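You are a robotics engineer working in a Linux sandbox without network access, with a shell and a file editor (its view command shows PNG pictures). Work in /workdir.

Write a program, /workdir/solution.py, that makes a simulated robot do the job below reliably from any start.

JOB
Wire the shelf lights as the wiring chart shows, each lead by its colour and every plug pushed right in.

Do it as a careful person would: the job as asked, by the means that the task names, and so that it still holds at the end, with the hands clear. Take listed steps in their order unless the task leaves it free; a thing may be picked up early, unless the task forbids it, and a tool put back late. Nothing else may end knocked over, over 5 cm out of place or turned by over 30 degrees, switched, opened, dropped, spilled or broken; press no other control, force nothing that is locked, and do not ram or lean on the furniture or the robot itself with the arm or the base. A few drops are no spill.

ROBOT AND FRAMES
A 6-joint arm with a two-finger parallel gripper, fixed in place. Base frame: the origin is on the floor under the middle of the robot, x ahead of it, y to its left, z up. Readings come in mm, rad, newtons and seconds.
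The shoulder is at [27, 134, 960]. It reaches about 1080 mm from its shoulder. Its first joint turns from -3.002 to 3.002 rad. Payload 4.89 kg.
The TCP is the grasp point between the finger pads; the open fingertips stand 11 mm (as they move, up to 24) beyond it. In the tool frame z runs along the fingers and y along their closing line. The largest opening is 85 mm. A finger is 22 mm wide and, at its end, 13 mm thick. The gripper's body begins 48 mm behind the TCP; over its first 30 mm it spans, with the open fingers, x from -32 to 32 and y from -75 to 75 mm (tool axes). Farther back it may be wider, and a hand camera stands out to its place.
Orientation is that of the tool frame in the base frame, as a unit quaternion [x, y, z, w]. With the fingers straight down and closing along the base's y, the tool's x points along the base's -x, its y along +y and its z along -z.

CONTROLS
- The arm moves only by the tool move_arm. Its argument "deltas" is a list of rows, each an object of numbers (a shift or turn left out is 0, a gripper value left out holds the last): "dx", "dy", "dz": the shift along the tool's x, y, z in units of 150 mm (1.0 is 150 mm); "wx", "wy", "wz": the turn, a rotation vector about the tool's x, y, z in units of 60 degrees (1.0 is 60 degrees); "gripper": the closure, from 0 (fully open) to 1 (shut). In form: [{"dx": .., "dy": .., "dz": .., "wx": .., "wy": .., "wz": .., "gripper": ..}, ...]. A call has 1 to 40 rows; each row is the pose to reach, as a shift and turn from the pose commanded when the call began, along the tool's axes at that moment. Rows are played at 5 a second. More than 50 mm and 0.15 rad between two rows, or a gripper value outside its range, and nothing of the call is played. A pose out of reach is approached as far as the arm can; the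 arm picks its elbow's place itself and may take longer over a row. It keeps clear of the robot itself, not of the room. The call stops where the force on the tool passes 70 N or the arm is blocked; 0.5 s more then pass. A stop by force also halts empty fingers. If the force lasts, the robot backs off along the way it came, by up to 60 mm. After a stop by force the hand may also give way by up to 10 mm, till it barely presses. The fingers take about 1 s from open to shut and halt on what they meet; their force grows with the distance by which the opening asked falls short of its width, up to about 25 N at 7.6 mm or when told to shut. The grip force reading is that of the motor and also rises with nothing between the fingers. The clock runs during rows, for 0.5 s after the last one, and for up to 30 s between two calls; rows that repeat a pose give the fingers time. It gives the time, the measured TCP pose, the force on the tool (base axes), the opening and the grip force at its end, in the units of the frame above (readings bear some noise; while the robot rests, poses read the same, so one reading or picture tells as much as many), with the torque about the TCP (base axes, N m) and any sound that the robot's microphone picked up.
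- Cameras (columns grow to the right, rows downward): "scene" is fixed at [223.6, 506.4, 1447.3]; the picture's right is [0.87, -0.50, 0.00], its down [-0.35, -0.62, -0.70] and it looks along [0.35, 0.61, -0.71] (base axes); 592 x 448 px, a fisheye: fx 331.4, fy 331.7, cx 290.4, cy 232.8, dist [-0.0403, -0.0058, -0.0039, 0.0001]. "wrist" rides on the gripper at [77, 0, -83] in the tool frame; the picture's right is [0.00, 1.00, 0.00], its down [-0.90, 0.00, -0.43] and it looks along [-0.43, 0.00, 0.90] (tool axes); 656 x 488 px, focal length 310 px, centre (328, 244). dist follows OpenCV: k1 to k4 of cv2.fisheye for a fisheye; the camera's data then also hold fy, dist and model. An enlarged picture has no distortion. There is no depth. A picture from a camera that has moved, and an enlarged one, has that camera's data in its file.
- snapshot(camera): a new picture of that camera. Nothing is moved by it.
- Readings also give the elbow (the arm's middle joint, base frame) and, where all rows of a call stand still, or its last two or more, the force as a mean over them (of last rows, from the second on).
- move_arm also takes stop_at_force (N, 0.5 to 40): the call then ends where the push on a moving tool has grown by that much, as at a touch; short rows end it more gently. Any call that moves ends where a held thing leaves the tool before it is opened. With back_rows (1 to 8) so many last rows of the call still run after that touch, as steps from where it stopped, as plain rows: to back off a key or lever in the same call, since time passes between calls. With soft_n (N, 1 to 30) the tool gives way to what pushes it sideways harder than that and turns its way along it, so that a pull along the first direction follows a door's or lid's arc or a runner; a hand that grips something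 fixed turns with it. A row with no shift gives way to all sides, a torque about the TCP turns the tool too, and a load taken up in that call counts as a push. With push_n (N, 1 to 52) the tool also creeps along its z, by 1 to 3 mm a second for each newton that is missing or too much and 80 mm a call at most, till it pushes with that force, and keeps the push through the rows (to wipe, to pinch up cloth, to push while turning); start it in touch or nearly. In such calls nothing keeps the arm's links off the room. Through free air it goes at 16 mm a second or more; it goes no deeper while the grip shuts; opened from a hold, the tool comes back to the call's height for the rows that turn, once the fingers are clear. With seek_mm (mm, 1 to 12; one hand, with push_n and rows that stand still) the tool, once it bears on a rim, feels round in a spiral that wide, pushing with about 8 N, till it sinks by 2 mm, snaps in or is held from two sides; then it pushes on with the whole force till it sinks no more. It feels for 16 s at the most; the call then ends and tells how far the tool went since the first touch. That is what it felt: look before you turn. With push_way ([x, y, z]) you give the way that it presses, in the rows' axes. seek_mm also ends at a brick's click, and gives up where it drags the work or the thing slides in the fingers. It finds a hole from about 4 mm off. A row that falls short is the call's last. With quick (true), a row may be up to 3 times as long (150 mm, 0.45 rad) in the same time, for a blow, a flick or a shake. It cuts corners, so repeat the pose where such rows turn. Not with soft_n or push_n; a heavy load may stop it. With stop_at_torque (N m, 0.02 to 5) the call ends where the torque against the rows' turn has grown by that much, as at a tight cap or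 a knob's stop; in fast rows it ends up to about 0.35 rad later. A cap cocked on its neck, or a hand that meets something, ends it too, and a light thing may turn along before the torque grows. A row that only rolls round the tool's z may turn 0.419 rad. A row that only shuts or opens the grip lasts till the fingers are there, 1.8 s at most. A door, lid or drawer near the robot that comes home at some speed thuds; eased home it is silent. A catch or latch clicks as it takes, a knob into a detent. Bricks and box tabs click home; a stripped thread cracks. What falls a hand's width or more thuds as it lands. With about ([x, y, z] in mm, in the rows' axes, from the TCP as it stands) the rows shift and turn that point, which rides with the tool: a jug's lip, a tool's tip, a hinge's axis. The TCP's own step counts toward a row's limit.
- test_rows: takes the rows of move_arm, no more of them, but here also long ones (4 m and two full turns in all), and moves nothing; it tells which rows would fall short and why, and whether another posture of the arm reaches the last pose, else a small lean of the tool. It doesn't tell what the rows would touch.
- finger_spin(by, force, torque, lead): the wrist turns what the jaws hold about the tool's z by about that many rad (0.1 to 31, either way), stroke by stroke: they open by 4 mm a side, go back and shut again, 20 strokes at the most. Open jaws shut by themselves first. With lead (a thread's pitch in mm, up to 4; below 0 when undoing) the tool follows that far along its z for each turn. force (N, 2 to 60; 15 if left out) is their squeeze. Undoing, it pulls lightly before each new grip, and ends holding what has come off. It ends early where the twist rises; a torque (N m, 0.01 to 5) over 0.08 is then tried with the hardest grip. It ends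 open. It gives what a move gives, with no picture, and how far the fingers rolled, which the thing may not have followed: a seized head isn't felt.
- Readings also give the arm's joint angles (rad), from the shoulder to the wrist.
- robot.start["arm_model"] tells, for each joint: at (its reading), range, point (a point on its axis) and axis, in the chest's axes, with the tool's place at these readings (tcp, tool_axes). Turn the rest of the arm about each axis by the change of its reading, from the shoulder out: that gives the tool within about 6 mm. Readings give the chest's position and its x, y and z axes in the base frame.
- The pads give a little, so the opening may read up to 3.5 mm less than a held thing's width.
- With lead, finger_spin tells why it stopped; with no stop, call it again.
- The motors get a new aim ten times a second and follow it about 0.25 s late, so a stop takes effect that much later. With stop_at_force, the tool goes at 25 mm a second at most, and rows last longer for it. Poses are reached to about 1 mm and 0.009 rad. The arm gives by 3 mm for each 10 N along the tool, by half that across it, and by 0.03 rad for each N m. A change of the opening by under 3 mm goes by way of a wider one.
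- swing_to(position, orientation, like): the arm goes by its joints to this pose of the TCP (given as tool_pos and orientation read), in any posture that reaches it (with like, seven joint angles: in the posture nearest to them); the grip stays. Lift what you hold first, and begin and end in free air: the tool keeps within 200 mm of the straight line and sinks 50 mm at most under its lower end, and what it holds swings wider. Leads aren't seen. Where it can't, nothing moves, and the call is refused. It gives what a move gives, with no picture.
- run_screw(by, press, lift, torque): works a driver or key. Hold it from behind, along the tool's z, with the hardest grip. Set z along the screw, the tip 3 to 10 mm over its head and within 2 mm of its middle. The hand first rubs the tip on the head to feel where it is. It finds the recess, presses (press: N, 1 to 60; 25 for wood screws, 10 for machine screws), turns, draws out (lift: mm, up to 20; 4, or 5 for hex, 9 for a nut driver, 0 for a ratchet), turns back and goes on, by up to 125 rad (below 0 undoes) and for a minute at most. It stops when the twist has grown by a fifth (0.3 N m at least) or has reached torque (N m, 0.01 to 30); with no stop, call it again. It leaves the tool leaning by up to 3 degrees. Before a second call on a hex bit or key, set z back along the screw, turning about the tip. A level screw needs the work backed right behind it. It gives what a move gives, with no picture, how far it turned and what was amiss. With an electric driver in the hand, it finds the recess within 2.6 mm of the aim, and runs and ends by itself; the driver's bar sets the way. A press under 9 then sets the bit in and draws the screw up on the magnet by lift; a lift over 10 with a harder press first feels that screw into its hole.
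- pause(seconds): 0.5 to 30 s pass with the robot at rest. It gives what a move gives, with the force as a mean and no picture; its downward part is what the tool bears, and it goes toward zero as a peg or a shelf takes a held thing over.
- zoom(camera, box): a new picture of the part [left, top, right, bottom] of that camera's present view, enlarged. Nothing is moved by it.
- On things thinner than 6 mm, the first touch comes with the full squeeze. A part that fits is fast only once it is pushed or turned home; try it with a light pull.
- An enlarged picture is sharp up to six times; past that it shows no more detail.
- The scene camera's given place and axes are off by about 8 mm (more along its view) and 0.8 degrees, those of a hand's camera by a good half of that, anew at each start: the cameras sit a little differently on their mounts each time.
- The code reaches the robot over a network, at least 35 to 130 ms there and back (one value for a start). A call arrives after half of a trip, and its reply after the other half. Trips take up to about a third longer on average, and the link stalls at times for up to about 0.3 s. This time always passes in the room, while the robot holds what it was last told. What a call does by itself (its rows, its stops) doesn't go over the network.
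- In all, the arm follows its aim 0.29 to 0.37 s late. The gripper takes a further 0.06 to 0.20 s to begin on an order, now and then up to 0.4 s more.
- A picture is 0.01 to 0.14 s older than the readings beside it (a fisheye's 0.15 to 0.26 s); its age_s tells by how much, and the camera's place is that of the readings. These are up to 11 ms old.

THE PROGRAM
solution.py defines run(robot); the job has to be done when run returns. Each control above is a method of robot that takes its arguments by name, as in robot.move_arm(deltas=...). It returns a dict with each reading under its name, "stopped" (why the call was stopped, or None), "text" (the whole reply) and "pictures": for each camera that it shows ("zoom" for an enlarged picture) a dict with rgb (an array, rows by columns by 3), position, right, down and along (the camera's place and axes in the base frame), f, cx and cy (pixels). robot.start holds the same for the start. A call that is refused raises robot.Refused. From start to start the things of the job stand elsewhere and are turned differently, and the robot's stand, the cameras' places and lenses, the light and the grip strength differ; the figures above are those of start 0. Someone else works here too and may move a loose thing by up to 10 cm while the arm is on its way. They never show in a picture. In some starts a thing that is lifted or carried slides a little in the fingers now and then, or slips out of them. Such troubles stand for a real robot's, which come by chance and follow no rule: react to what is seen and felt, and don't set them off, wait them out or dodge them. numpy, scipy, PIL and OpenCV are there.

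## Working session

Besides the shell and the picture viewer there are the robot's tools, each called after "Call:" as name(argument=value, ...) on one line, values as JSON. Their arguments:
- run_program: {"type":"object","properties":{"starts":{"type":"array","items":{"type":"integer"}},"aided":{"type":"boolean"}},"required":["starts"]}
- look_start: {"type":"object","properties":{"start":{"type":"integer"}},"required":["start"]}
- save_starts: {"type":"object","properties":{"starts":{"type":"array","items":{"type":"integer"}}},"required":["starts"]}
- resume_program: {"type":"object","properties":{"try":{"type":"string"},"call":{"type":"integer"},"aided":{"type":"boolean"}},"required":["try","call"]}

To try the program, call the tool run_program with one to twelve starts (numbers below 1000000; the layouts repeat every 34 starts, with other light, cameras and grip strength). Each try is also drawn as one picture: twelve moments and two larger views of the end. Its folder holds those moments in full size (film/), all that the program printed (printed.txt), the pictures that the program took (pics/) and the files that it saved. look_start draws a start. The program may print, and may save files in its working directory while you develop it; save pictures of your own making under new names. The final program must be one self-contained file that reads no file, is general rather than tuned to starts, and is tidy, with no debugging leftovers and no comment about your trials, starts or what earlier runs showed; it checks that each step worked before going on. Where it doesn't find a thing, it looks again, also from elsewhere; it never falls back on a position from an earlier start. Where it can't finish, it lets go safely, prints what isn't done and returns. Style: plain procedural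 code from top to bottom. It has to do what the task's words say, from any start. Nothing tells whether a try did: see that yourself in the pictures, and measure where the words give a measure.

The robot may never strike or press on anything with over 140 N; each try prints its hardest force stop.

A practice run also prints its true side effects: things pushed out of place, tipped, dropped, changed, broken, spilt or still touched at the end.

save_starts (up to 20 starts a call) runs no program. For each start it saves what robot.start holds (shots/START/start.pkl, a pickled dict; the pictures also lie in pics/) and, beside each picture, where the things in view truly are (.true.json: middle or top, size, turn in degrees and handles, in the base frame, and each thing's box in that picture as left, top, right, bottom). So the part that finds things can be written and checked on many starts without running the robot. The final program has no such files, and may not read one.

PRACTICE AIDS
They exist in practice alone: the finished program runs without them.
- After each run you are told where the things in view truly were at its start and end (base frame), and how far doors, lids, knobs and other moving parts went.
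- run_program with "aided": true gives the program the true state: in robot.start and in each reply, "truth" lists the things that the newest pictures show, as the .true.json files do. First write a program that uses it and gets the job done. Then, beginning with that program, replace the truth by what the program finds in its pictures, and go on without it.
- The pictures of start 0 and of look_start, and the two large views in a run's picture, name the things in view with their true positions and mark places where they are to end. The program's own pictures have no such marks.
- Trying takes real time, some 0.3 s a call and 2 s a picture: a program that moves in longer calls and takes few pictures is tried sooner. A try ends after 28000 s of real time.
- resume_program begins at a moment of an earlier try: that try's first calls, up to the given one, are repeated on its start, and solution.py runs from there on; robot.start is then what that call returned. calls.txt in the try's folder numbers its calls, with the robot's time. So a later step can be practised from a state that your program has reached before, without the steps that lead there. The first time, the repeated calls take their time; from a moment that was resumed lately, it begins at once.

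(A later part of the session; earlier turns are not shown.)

```bash
cd /workdir && python - <<'E'
from PIL import Image, ImageDraw
import glob,os
fs=sorted(glob.glob('runs/032_start1053/pics/*_zoom.png'))
fs=[f for f in fs if 100<=int(os.path.basename(f)[:3])<=215]
print(len(fs))
W=280
h=int(W*488/656)
n=6
M=Image.new('RGB',(W*n,h*((len(fs)+n-1)//n)))
for k,f in enumerate(fs):
    j=Image.open(f).convert('RGB').resize((W,h)) 
    j=j.point(lambda v:int(255*(v/255)**0.6))
    ImageDraw.Draw(j).text((4,4),os.path.basename(f),fill=(255,255,0))
    M.paste(j,((k%n)*W,(k//n)*h))
M.save('/tmp/m1053b.png')
E
```

```text
22
```

View /tmp/m1053b.png

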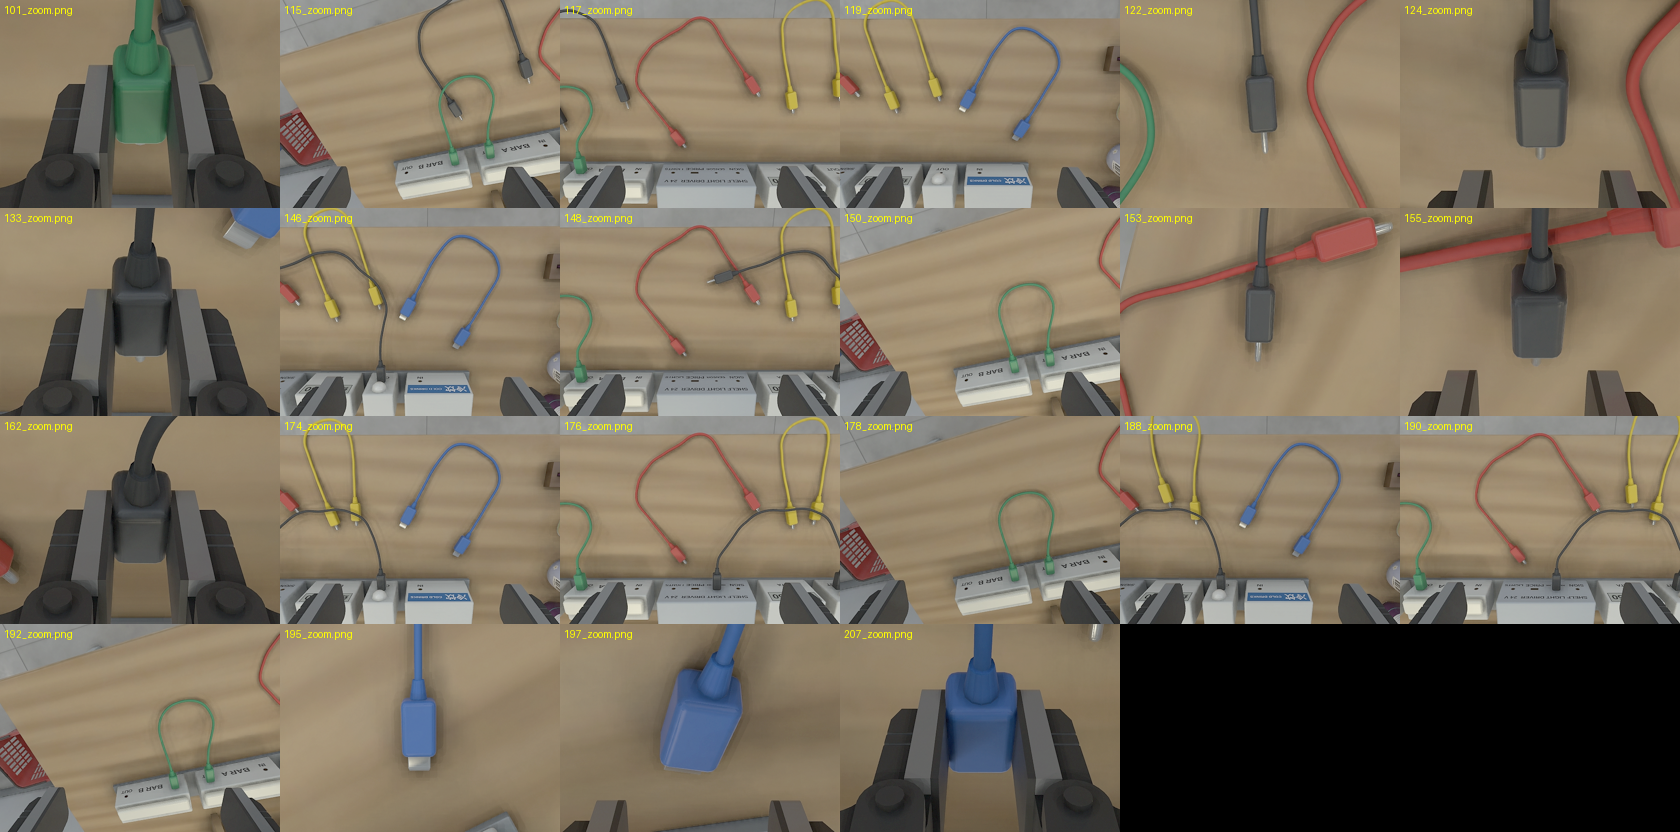

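```bash
cd /workdir && md5sum solution.py runs/032_start1055/solution.py runs/031_start1032/solution.py && python -m py_compile solution.py && grep -nE "open\(|truth|imwrite|\.save\(|pickle" solution.py; cat runs/03[12]_start*/printed.txt | sort | uniq -c
```

```text
b9d1bac5a64b51b1fff79c7f41c8eb4a  solution.py
b9d1bac5a64b51b1fff79c7f41c8eb4a  runs/032_start1055/solution.py
b9d1bac5a64b51b1fff79c7f41c8eb4a  runs/031_start1032/solution.py
     24 All five leads are wired as the chart shows, and every plug is right in.
```

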